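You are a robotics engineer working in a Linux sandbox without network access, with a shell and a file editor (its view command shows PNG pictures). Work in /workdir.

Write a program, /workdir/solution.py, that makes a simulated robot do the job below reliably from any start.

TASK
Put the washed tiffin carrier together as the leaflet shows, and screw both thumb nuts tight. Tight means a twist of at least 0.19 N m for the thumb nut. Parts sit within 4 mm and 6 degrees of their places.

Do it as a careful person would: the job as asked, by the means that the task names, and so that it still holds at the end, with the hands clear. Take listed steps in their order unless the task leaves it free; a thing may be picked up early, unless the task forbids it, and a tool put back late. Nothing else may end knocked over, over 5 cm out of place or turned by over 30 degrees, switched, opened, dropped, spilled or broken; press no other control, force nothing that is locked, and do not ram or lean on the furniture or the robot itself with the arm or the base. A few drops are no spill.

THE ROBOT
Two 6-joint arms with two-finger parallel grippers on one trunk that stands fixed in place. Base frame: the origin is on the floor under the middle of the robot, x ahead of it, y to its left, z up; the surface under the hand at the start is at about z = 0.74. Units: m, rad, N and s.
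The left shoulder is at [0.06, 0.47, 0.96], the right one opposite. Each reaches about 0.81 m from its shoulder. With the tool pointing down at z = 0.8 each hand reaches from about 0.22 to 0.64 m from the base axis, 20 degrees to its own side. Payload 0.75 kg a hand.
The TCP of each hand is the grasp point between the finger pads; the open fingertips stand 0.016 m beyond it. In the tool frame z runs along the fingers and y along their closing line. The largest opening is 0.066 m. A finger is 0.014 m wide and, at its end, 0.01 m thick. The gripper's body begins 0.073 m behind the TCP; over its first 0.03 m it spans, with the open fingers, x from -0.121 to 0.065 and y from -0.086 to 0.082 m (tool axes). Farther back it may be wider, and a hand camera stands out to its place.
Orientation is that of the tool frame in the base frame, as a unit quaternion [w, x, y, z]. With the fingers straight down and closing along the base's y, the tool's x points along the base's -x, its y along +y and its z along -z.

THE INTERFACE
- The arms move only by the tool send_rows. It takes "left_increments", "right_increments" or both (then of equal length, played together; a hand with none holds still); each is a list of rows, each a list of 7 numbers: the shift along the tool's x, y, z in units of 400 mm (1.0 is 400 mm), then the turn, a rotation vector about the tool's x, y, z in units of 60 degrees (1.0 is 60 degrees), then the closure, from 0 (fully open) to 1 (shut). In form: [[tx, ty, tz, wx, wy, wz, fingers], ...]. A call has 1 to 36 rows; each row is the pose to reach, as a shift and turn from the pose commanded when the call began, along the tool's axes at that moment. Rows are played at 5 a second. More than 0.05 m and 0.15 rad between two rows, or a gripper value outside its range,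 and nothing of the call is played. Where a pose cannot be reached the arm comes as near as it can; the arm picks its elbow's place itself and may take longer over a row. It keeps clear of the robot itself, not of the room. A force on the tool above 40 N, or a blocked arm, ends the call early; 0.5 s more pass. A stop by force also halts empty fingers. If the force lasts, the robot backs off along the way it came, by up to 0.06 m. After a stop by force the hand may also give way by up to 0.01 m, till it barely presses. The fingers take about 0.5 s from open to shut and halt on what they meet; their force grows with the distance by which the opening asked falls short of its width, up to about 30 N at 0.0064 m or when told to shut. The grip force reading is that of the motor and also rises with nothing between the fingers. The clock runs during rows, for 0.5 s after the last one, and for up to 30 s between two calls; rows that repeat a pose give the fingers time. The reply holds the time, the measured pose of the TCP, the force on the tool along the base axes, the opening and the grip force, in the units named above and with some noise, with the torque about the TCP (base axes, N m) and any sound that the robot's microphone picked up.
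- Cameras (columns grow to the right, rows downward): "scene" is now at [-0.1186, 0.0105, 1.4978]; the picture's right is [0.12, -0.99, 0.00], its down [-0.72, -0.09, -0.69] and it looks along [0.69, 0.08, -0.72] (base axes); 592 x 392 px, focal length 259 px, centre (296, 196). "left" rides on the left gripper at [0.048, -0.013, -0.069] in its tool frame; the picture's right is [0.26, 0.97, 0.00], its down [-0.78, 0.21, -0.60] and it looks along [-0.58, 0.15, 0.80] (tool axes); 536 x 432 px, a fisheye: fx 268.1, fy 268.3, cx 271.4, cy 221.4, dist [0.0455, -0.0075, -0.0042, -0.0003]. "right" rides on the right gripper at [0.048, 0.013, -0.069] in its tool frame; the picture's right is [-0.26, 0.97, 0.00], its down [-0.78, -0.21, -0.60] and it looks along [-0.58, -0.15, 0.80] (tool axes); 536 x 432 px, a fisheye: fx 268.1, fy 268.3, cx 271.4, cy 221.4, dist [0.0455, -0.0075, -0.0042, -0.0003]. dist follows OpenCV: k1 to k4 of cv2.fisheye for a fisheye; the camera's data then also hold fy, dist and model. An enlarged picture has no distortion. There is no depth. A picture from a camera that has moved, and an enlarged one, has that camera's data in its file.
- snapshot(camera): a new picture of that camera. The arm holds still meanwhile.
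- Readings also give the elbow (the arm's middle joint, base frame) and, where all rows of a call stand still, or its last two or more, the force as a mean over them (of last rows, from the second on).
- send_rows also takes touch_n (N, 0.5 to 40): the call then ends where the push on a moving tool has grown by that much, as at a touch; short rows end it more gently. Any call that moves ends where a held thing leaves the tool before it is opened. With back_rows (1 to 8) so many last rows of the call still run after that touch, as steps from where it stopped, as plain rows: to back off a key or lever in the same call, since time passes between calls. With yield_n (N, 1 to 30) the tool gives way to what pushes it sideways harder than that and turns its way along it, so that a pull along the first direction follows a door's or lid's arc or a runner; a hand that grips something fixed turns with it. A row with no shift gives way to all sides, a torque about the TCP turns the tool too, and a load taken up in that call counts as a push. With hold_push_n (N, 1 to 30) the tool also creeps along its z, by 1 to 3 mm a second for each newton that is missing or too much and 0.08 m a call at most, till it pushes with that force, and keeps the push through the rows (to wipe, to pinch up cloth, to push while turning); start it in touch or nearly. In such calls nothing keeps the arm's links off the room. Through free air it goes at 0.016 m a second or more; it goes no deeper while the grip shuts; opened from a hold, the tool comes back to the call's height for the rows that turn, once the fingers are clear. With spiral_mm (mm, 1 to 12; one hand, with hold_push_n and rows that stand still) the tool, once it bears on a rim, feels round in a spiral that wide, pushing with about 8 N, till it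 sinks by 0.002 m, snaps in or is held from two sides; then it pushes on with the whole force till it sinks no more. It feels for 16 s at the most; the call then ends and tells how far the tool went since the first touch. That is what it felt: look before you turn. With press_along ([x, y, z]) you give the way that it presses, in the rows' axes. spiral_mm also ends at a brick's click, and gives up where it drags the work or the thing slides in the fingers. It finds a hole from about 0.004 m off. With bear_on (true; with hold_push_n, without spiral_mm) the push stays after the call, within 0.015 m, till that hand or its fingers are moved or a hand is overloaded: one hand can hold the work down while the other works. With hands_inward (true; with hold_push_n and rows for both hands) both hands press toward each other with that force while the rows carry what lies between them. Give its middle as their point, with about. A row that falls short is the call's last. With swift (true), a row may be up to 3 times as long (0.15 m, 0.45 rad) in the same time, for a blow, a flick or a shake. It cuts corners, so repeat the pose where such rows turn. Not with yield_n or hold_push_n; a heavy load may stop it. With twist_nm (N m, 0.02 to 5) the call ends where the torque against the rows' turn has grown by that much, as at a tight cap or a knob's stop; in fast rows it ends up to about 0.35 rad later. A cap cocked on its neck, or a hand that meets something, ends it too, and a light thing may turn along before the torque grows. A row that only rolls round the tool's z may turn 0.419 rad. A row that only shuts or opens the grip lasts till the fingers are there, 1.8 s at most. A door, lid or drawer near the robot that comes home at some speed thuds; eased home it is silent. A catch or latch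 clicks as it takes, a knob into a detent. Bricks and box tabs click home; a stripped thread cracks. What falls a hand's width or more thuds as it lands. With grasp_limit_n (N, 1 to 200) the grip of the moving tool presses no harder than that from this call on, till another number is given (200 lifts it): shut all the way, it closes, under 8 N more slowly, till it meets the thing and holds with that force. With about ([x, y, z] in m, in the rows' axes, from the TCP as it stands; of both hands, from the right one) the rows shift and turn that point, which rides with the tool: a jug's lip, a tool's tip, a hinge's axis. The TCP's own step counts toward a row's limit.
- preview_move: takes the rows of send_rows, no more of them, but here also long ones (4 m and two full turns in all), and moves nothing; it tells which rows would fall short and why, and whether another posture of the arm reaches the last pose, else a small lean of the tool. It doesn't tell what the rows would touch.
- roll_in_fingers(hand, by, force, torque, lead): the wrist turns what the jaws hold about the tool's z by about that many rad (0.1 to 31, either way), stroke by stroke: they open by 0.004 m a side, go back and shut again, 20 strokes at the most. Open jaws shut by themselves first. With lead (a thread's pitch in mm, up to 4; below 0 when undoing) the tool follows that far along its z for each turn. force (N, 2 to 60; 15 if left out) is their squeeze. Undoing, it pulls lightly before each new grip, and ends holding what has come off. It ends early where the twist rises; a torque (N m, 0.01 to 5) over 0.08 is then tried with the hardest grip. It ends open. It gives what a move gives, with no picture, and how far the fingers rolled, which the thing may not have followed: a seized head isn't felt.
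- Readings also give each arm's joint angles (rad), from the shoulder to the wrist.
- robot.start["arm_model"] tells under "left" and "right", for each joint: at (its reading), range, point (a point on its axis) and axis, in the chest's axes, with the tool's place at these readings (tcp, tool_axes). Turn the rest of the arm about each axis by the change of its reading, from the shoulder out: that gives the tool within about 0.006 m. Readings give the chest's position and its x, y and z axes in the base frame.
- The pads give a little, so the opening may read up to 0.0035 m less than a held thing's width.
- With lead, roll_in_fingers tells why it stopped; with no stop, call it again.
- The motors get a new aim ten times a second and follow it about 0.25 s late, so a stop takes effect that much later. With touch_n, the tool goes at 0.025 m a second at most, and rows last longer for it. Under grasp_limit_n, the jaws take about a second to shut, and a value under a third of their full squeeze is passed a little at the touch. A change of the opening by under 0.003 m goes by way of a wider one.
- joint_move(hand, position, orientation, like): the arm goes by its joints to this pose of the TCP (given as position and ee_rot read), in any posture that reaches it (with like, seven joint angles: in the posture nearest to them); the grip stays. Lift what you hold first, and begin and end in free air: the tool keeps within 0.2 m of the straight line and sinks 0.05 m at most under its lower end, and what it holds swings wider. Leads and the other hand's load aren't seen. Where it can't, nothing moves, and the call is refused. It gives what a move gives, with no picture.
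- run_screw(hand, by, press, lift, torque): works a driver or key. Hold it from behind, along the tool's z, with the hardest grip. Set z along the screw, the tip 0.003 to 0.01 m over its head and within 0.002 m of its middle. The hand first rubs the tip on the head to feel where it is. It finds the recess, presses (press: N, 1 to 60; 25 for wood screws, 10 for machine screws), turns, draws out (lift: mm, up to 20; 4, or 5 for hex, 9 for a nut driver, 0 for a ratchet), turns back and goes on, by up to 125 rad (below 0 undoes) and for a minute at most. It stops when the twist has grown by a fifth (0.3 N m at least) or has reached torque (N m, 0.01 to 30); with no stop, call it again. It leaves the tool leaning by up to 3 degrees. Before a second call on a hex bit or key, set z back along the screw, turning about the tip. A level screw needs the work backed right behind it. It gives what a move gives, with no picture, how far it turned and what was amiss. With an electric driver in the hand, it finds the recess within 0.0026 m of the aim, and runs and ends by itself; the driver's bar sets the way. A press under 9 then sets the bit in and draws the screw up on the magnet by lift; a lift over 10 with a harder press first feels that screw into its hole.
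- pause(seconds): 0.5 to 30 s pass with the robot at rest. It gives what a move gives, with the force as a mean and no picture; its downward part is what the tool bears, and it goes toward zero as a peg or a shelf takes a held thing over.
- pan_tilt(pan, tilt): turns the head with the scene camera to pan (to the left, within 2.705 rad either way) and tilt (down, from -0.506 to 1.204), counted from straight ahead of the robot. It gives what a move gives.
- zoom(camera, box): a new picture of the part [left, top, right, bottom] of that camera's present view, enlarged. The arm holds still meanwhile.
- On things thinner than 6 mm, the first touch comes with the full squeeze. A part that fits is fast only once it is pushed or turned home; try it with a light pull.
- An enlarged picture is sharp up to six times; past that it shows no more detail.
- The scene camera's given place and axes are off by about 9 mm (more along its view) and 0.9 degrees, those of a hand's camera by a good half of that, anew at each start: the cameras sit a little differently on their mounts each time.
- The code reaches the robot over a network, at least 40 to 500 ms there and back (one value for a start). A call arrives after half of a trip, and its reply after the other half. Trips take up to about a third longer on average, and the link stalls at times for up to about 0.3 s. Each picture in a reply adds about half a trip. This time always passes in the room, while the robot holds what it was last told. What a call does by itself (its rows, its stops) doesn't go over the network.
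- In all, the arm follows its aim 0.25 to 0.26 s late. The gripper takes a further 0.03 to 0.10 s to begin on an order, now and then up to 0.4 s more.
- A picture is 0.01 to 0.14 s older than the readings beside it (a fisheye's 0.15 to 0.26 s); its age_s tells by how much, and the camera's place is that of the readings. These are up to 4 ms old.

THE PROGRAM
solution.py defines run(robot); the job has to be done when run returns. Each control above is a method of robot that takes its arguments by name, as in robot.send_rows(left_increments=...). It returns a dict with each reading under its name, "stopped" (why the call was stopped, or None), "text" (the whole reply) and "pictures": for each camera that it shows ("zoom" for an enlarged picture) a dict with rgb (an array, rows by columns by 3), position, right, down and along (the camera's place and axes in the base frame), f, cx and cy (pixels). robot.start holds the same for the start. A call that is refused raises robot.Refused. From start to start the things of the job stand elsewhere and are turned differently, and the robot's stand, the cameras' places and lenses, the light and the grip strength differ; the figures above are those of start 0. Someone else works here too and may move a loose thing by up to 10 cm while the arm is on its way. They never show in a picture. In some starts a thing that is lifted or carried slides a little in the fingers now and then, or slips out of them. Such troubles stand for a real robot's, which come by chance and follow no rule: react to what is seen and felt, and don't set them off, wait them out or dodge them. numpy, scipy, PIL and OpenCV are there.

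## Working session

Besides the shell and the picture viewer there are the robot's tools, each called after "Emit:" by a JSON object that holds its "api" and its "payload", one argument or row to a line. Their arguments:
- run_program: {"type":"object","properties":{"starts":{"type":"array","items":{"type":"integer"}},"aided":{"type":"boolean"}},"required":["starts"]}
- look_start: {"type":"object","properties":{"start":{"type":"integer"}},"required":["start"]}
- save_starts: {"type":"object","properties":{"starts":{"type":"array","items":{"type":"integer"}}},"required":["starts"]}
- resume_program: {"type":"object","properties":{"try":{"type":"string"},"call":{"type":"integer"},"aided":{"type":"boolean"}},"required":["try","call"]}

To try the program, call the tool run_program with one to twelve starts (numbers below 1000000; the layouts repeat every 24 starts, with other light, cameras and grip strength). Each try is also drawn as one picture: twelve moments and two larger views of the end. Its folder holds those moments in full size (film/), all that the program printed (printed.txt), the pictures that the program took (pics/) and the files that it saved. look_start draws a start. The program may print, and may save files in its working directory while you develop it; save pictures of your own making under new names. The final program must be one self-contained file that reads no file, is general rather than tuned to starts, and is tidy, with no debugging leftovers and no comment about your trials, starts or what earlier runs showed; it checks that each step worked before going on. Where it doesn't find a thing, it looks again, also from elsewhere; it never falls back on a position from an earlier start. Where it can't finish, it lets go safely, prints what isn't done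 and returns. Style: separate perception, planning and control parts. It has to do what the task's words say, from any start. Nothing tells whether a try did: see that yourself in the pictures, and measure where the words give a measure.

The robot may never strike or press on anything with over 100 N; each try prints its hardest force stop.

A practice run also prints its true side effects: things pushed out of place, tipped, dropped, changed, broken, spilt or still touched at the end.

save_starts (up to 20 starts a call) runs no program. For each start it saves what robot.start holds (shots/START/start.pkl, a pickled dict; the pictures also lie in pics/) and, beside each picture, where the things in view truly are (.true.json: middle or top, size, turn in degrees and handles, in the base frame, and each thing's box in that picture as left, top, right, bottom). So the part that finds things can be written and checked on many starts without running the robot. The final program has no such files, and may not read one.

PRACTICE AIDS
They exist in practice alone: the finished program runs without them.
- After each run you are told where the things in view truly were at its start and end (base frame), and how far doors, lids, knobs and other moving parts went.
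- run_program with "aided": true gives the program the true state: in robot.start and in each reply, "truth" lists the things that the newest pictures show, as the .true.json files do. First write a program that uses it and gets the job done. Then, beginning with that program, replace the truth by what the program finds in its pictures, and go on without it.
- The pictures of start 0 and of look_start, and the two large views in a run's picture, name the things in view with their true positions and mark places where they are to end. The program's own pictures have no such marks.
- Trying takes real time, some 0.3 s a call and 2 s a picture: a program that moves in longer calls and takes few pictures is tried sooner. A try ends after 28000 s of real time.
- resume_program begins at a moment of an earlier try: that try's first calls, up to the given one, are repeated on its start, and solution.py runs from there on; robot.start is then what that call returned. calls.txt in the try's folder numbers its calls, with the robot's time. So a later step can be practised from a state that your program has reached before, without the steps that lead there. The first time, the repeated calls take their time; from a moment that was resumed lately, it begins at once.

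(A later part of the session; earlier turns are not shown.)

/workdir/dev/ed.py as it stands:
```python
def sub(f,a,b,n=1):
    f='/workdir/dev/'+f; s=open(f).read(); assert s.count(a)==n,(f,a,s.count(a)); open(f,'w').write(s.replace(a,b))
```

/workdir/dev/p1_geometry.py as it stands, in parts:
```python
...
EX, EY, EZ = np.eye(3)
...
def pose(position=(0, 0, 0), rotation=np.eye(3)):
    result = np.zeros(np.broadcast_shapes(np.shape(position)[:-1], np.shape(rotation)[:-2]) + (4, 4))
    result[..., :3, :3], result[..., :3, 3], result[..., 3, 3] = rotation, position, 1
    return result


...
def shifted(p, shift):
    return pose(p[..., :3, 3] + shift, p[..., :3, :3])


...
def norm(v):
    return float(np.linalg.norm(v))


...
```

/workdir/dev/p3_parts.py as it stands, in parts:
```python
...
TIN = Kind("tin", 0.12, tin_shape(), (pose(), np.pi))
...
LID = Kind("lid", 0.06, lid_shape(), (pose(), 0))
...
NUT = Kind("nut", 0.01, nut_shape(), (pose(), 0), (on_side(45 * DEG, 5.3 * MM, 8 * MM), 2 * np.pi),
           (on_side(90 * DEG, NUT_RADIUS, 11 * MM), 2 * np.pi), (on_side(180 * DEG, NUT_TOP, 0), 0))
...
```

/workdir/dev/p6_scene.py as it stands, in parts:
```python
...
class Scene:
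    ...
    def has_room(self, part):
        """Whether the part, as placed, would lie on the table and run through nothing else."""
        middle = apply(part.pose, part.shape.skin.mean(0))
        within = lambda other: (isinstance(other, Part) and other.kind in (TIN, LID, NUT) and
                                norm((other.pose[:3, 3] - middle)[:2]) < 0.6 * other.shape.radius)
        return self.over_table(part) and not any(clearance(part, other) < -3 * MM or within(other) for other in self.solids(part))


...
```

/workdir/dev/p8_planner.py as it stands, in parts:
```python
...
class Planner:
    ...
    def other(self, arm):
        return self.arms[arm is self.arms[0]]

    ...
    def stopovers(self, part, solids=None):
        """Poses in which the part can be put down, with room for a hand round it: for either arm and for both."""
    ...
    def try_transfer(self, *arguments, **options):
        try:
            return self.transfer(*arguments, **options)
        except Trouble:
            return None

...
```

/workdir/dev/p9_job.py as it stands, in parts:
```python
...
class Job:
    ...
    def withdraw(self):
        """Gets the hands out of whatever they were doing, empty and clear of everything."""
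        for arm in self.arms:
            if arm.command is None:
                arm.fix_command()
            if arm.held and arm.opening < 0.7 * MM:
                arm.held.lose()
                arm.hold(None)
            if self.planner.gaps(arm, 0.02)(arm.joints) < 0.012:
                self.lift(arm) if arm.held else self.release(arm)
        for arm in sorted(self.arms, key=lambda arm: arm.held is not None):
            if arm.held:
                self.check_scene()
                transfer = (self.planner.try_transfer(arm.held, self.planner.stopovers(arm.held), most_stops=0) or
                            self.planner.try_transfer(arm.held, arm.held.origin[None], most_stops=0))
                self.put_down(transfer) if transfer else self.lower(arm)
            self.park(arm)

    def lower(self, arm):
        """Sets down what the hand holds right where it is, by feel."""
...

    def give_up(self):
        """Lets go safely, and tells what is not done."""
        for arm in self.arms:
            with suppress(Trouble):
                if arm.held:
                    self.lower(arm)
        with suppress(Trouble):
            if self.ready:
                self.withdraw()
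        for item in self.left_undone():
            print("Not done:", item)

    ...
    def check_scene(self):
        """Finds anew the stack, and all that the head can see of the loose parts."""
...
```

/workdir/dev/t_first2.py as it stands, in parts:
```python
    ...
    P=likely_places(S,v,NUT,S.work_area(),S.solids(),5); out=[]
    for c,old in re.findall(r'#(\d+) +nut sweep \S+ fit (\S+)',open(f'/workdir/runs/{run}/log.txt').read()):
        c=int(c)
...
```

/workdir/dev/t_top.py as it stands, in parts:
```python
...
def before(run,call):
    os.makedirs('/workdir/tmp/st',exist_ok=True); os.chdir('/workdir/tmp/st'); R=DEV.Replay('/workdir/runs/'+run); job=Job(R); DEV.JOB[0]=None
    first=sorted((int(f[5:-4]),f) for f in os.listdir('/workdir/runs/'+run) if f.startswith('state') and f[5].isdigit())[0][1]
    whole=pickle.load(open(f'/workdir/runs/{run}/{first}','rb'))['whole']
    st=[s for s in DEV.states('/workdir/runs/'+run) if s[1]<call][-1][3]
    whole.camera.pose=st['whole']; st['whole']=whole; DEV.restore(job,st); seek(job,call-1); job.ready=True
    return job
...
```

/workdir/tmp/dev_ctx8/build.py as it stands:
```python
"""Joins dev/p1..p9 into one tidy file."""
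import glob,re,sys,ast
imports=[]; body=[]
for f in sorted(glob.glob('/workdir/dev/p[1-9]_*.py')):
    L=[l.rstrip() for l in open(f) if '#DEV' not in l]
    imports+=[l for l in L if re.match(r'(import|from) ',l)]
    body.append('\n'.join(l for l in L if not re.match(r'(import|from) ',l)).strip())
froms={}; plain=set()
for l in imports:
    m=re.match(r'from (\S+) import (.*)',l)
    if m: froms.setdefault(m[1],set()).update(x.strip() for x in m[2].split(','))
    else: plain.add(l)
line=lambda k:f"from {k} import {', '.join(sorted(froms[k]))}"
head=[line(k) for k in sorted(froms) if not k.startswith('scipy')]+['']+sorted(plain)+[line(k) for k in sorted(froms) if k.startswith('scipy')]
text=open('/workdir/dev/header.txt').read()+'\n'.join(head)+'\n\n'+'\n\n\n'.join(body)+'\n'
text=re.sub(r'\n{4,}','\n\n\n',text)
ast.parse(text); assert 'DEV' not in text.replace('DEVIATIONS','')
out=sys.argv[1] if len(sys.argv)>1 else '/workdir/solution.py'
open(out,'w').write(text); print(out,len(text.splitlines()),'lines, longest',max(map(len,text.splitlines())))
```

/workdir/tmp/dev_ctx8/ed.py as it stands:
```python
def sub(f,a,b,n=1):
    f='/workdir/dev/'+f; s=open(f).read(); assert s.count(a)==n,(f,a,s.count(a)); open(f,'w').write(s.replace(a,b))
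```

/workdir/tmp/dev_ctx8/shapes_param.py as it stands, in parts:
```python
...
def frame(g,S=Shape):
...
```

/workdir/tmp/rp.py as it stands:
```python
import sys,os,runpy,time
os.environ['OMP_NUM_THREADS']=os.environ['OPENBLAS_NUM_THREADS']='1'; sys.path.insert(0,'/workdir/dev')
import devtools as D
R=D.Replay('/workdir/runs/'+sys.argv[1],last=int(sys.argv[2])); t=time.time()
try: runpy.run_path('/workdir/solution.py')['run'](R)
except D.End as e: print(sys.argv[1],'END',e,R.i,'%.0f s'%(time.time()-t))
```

View /workdir/tmp/m.png

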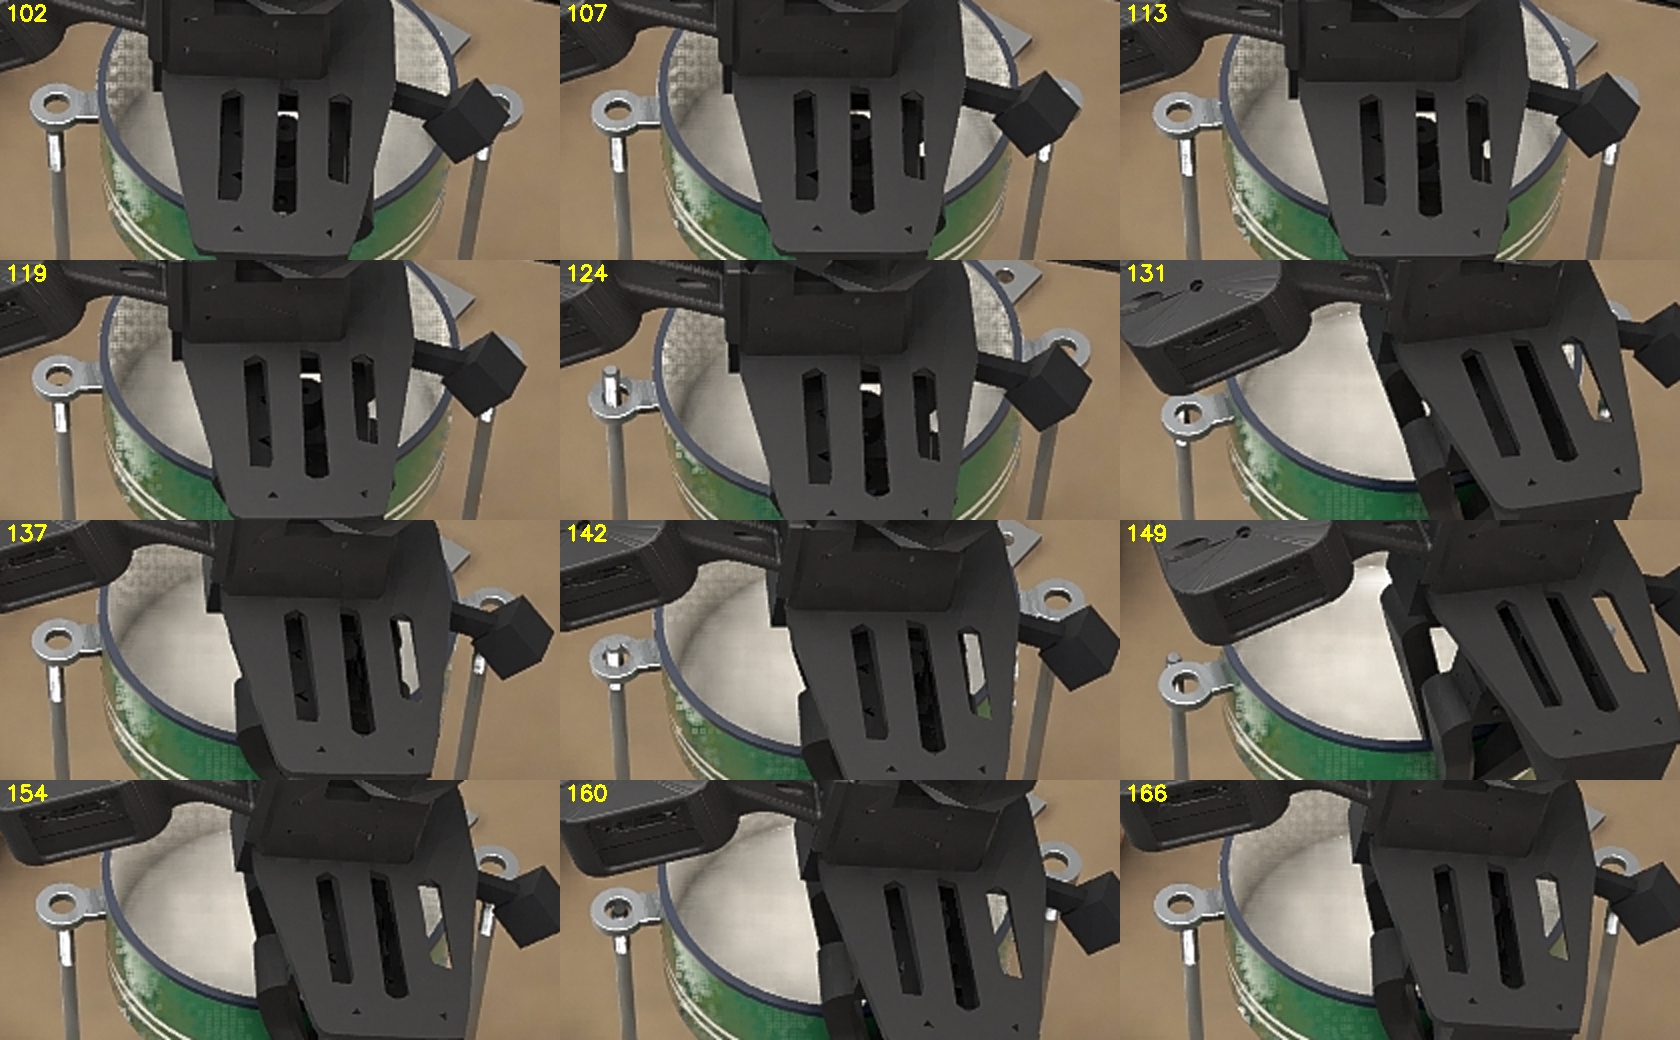

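View /workdir/tmp/m2.png

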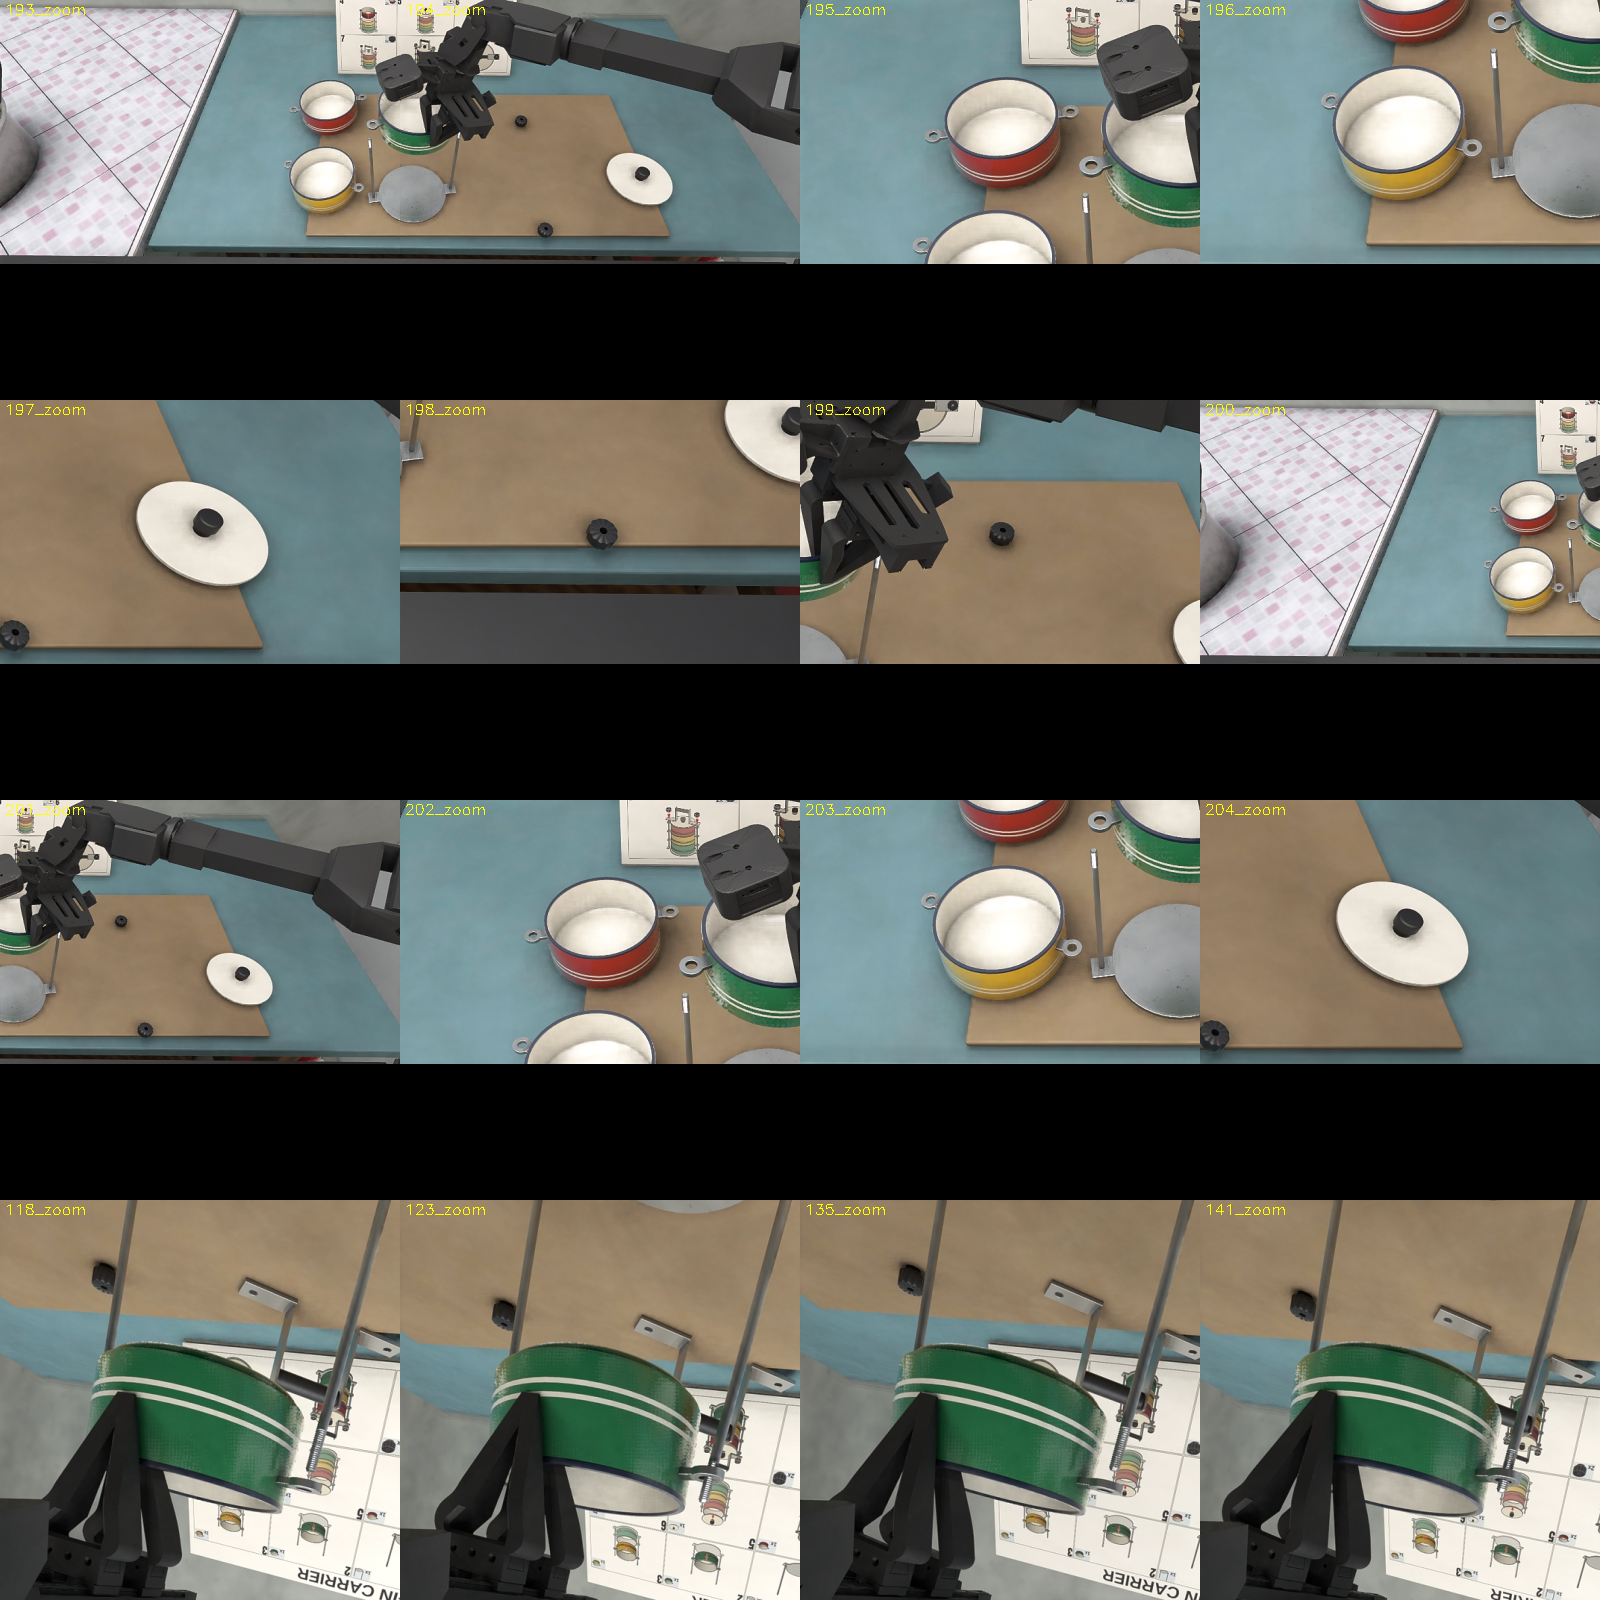

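```bash
cd /workdir/dev; cat > t_rec.py <<'E'
from t_top import *
import re,traceback
run='041_start190'; L=open(f'/workdir/runs/{run}/log.txt').read().splitlines()
call=[int(l.split()[1][1:]) for l in L if ' look ' in l][1]
job=before(run,call-3); S=job.scene; arm=[a for a in job.arms if a.held][0]; tin=arm.held
tin.pose=shifted(S.frame.pose,EZ*0.195)
print(tin.name,'held over the frame; frame has room:',S.has_room(S.frame),[S.has_room(p) for p in S.parts if p is not tin])
tr=job.planner.try_transfer(tin,job.planner.stopovers(tin),most_stops=0); print(tr and (tr.arm.name,tr.cost))
known=S.frame.pose; S.frame.pose=None
try: job.planner.try_transfer(tin,job.planner.stopovers(tin),most_stops=0); print('no crash without frame')
except Exception as e: print(repr(e))
E
python t_rec.py 2>&1 | tail -4; python - <<'E'
import glob,re,collections
res=collections.defaultdict(list)
for f in sorted(glob.glob('/workdir/runs/03[89]_*/log.txt')+glob.glob('/workdir/runs/04[01]_*/log.txt')):
    txt=open(f).read().split('===== ')
    for seg in txt[1:]:
        k=seg.split()[0]
        if k in('tin','handle','nut','lid') and ' peck ' in seg: res[k].append((seg.count(' peck '),seg.count(' look ')-2-seg.count(' peck ')))
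for k,v in res.items(): print(k,'pecks',sorted(collections.Counter(a for a,b in v).items()),'hovers',sorted(collections.Counter(b for a,b in v).items()))
E
cd ..; python - <<'E'
import cv2,numpy as np
ims=[]
for s in range(200,212):
    im=cv2.imread(f'/workdir/runs/042_start{s}/film.png')[600:,:640]; im=cv2.resize(im[60:320,130:520],None,fx=1,fy=1); cv2.putText(im,str(s),(5,20),0,0.7,(0,0,255),2); ims.append(im)
cv2.imwrite('/workdir/tmp/m.png',np.vstack([np.hstack(ims[k:k+4]) for k in range(0,12,4)]))
E
ls runs/042_start200/film
```

```text
tin held over the frame; frame has room: False [True, True, True, False, True, True, True]
   plan tin [(1, 0, 0, 46)] [0.0, 0.33] 31
('right', np.float64(0.32678338623286035))
TypeError("'NoneType' object is not subscriptable")
tin pecks [(1, 116), (2, 7), (3, 2)] hovers [(0, 1), (1, 85), (2, 25), (3, 5), (4, 6), (5, 1), (6, 1), (7, 1)]
lid pecks [(1, 41)] hovers [(1, 36), (2, 4), (3, 1)]
handle pecks [(1, 35), (2, 4), (3, 1)] hovers [(1, 31), (2, 5), (3, 2), (4, 1), (7, 1)]
nut pecks [(1, 63), (2, 9), (3, 1), (4, 2)] hovers [(1, 60), (2, 8), (3, 4), (5, 1), (7, 2)]
00_0s.png
01_30s.png
02_70s.png
03_135s.png
04_199s.png
05_294s.png
06_414s.png
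07_581s.png
08_775s.png
09_956s.png
10_1127s.png
11_1270s.png
```

View /workdir/tmp/m.png

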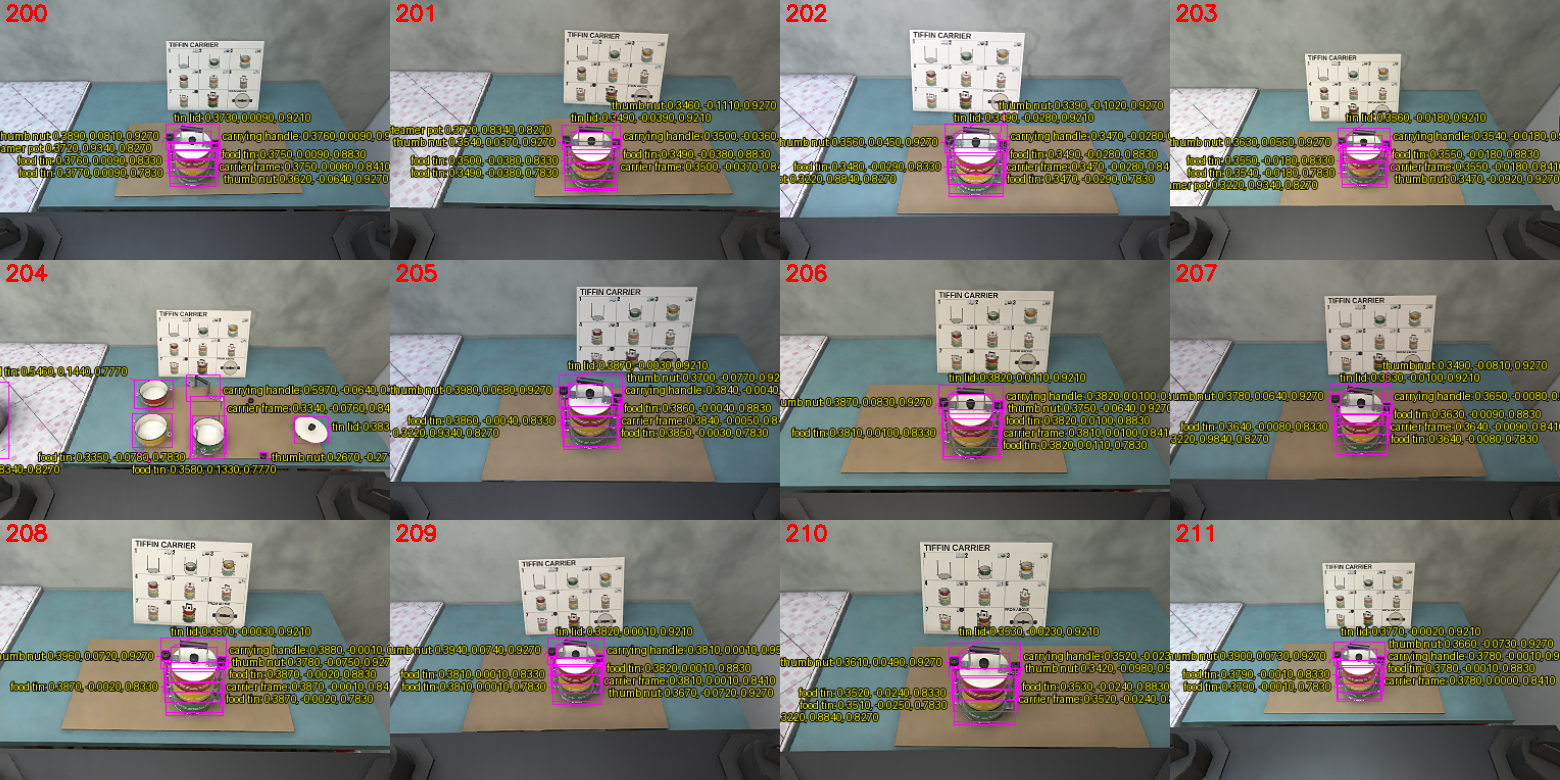

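```bash
cd /workdir/dev; python - <<'E'
from ed import sub
sub('p6_scene.py','''        within = lambda other: (isinstance(other, Part) and other.kind in (TIN, LID, NUT) and
                                norm(''','''        within = lambda other: (isinstance(other, Part) and other.kind in (TIN, LID, NUT) and
                                other.pose[2, 3] < part.pose[2, 3] + 0.03 and
                                norm(''')
sub('p9_job.py','''            if arm.held:
                self.check_scene()
''','''            if arm.held:
                frame, last_seen = self.scene.frame, self.scene.frame.pose
                self.check_scene()
                if frame.pose is None:      # the arm may hide it, and it has to be kept clear of
                    frame.pose = last_seen
''')
E
python t_rec.py 2>&1 | tail -4; grep -n "pose = None\|\.lose()" p*.py
```

```text
tin held over the frame; frame has room: True [True, True, True, True, True, True, True]
   plan tin [(1, 0, 0, 46)] [0.0, 0.33] 31
('right', np.float64(0.32678338623286035))
TypeError("'NoneType' object is not subscriptable")
p7_eyes.py:88:            part.pose = None
p7_eyes.py:148:                        nut.lose()
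p7_eyes.py:153:            part.lose()
p7_eyes.py:172:            part.lose()
p9_job.py:109:                arm.held.lose()
```

View /workdir/runs/042_start200/film.png

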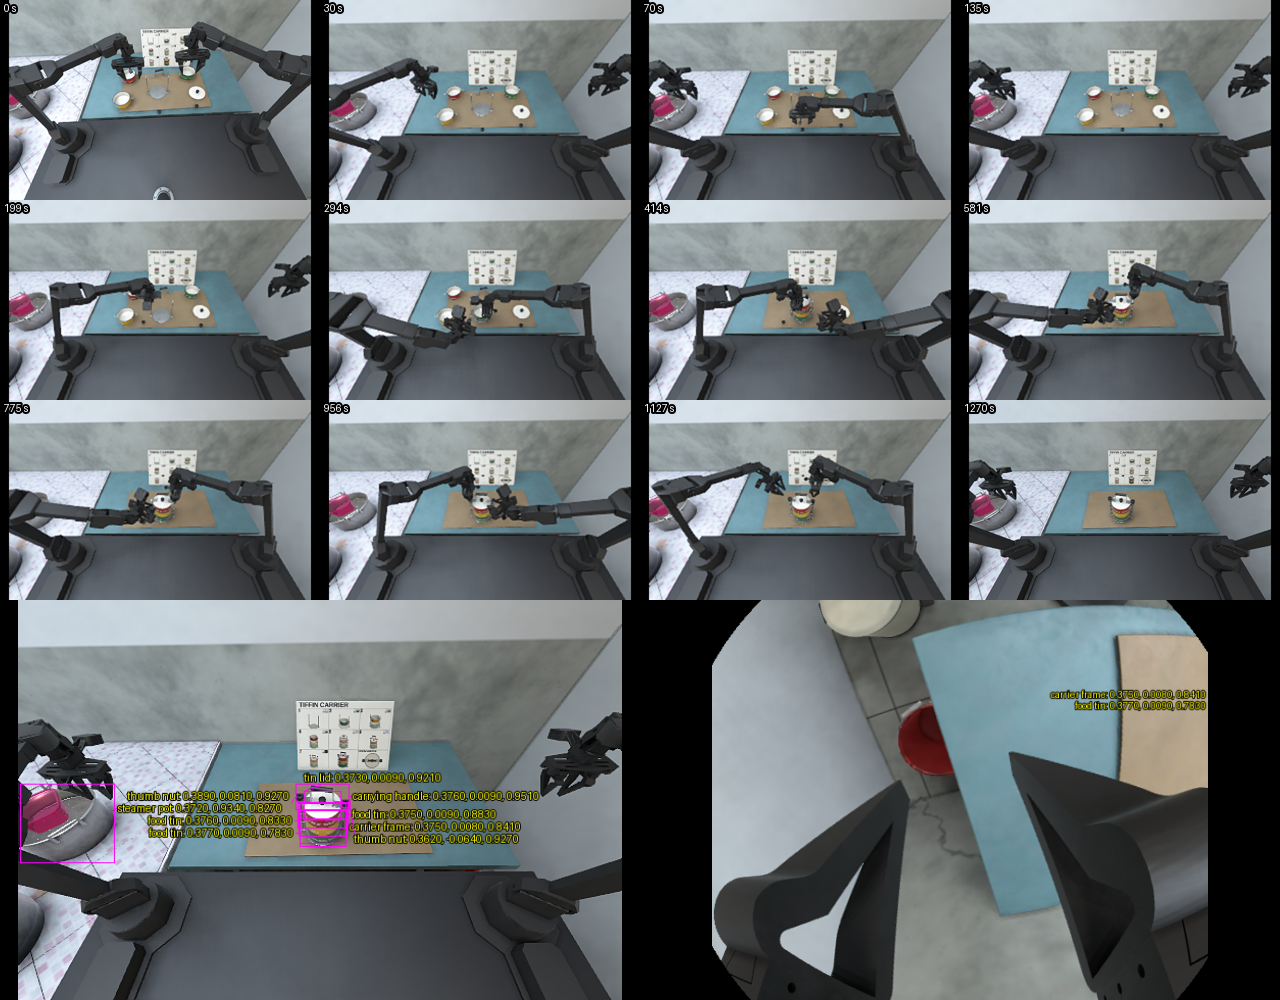

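```bash
cd /workdir; awk '{printf "%s",substr($4,1,2)=="se"?"r":substr($4,1,1); if(NR%100==0) print " " $2}' runs/042_start200/calls.txt; echo; sed -n 36,75p runs/042_start200/calls.txt | awk '{printf "%s:%s:%s ",$1,$2,substr($4,1,2)}'; echo; ls runs/042_start200/pics | grep png | head -70 | tr '\n' ' '
```

```text
jsrjsrpszzzzzzzzzzzzzzzzzrsrsrrsrsrrsszrrsszrzrrsszrzzzzzzzzzzrsszrrsszrrrsszrrrszrszrrrszrrrsrrrszr 194.8
szrrrszrrrsrrrszrrsszzrsszzrsszzrsszzrrsszzrsszzrsszzrsszzrrrsszzrrrsrrrszrrsszzrsszzrsszzrrrsszzrrr 368.7
rsrrrszrrsszzrsszzrsszzrsszzrrrsszzrrrsrrrszrrsszzrsszzrsszzrrrsszzrrrsrrrszrrsszzrsszzrsszzrrrsszzr 549.2
rrsszrrrszrrrsszzrsszzrsszzrrsszzrsszzrsszzrsszzrsszzrrsszzrrrsszzrsszzrrsszzrrrsszzrrrrsszzrrrrsszz 749.6
rrrrrsszzrrrsszrrrszrrsszzrsszzrsszzrrsszzrsszzrrsszzrrrsszzrsszzrrrsszzrrrsszzrrrsszzrrrsszzrrrsszz 980.2
rsszzrrrrrsszzrrrsszzrsszzrrrrrsszzrrrszrszrrrrszrszrrrrrjrrrrrrsszzrrrszrszrrrszrszrrrjrrrrrrsszzrr 1174.4
rszrszrrrrszrszrrrjrrrrrrsszzrrrszrszrrrszrszrszrrrjrrrrrrsszzrrzzz
36:57.7:se 37:57.8:sn 38:58.5:sn 39:58.6:zo 40:63.7:se 41:70.2:se 42:70.3:sn 43:71.0:sn 44:71.1:zo 45:78.2:se 46:78.3:zo 47:87.8:se 48:94.3:se 49:94.3:sn 50:95.0:sn 51:95.1:zo 52:103.6:se 53:103.7:zo 54:103.8:zo 55:104.7:zo 56:105.0:zo 57:105.3:zo 58:105.7:zo 59:106.0:zo 60:108.9:zo 61:110.1:zo 62:110.8:zo 63:115.9:se 64:116.0:sn 65:116.7:sn 66:116.8:zo 67:121.9:se 68:128.0:se 69:128.0:sn 70:128.6:sn 71:128.7:zo 72:135.4:se 73:144.1:se 74:150.6:se 75:150.7:sn 
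000_left.png 000_right.png 000_scene.png 002_left.png 006_right.png 010_scene.png 011_zoom.png 012_zoom.png 013_zoom.png 014_zoom.png 015_zoom.png 016_zoom.png 017_zoom.png 018_zoom.png 019_zoom.png 020_zoom.png 022_zoom.png 023_zoom.png 024_zoom.png 025_zoom.png 026_zoom.png 027_zoom.png 029_zoom.png 032_left.png 034_left.png 038_right.png 041_right.png 045_right.png 046_right.png 048_zoom.png 053_right.png 054_right.png 055_zoom.png 058_zoom.png 063_left.png 064_left.png 065_zoom.png 068_zoom.png 069_zoom.png 070_zoom.png 071_zoom.png 072_zoom.png 073_zoom.png 074_zoom.png 075_zoom.png 076_zoom.png 078_zoom.png 080_right.png 081_right.png 083_zoom.png 087_right.png 088_right.png 089_zoom.png 095_left.png 096_left.png 097_zoom.png 102_left.png 103_zoom.png 105_left.png 106_zoom.png 111_left.png 112_zoom.png 117_left.png 122_left.png 123_zoom.png 125_left.png 126_zoom.png 131_left.png 132_zoom.png 137_right.png 
```

```bash
cd /workdir/dev; python - <<'E'
from ed import sub
sub('p9_job.py','''        """Lets go safely, and tells what is not done."""
        for arm in self.arms:
            with suppress(Trouble):
                if arm.held:
                    self.lower(arm)
        with suppress(Trouble):
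            if self.ready:
                self.withdraw()
''','''        """Lets go safely, on the spot if there is no better way, and tells what is not done."""
        for step in (self.withdraw, self.lower_all, self.withdraw) if self.ready else ():
            with suppress(Exception):
                step()
''')
sub('p9_job.py','''    def give_up(self):''','''    def lower_all(self):
        for arm in self.arms:
            if arm.held:
                self.lower(arm)

    def give_up(self):''')
E
cd ..; python dev/build.py; diff tmp/built_042.py solution.py; python tmp/undef.py | grep -v "unused local\|^\['"; grep -n "#" solution.py | grep -v "=====" | sed 's/.*#/#/' | grep -i -w "start\|starts\|trial\|run\|runs\|test\|debug\|layout\|todo"; grep -n "open(\|import " solution.py; cd tmp; (timeout 200 python rp.py 041_start190 150; ) & (timeout 200 python rp.py 041_start170 200 ) & wait
```

```text
/workdir/solution.py 2586 lines, longest 138
1209a1210
>                                 other.pose[2, 3] < part.pose[2, 3] + 0.03 and
2219a2221
>                 frame, last_seen = self.scene.frame, self.scene.frame.pose
2220a2223,2224
>                 if frame.pose is None:      # the arm may hide it, and it has to be kept clear of
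>                     frame.pose = last_seen
2235,2236c2239
<     def give_up(self):
<         """Lets go safely, and tells what is not done."""
---
>     def lower_all(self):
2238,2243c2241,2248
<             with suppress(Trouble):
<                 if arm.held:
<                     self.lower(arm)
<         with suppress(Trouble):
<             if self.ready:
<                 self.withdraw()
---
>             if arm.held:
>                 self.lower(arm)
> 
>     def give_up(self):
>         """Lets go safely, on the spot if there is no better way, and tells what is not done."""
>         for step in (self.withdraw, self.lower_all, self.withdraw) if self.ready else ():
>             with suppress(Exception):
>                 step()
138
# the opening asked for while the nut still runs freely
8:from collections import Counter, namedtuple
9:from contextlib import contextmanager, suppress
10:from functools import cached_property, lru_cache
11:from itertools import islice, permutations
13:import cv2
14:import numpy as np
15:from scipy.linalg import block_diag
16:from scipy.sparse.csgraph import dijkstra
17:from scipy.spatial import ConvexHull
18:from scipy.spatial.distance import cdist
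19:from scipy.spatial.transform import Rotation
041_start190 END end of tape 151 69 s
Trouble: the left arm was stopped: stopped in row 8 (left hand): the held thing left the tool; the commanded pose is now the measured one
041_start170 END end of tape 201 90 s
```

```bash
cd /workdir; cp solution.py tmp/built_043.py
```

```text
(no output)
```

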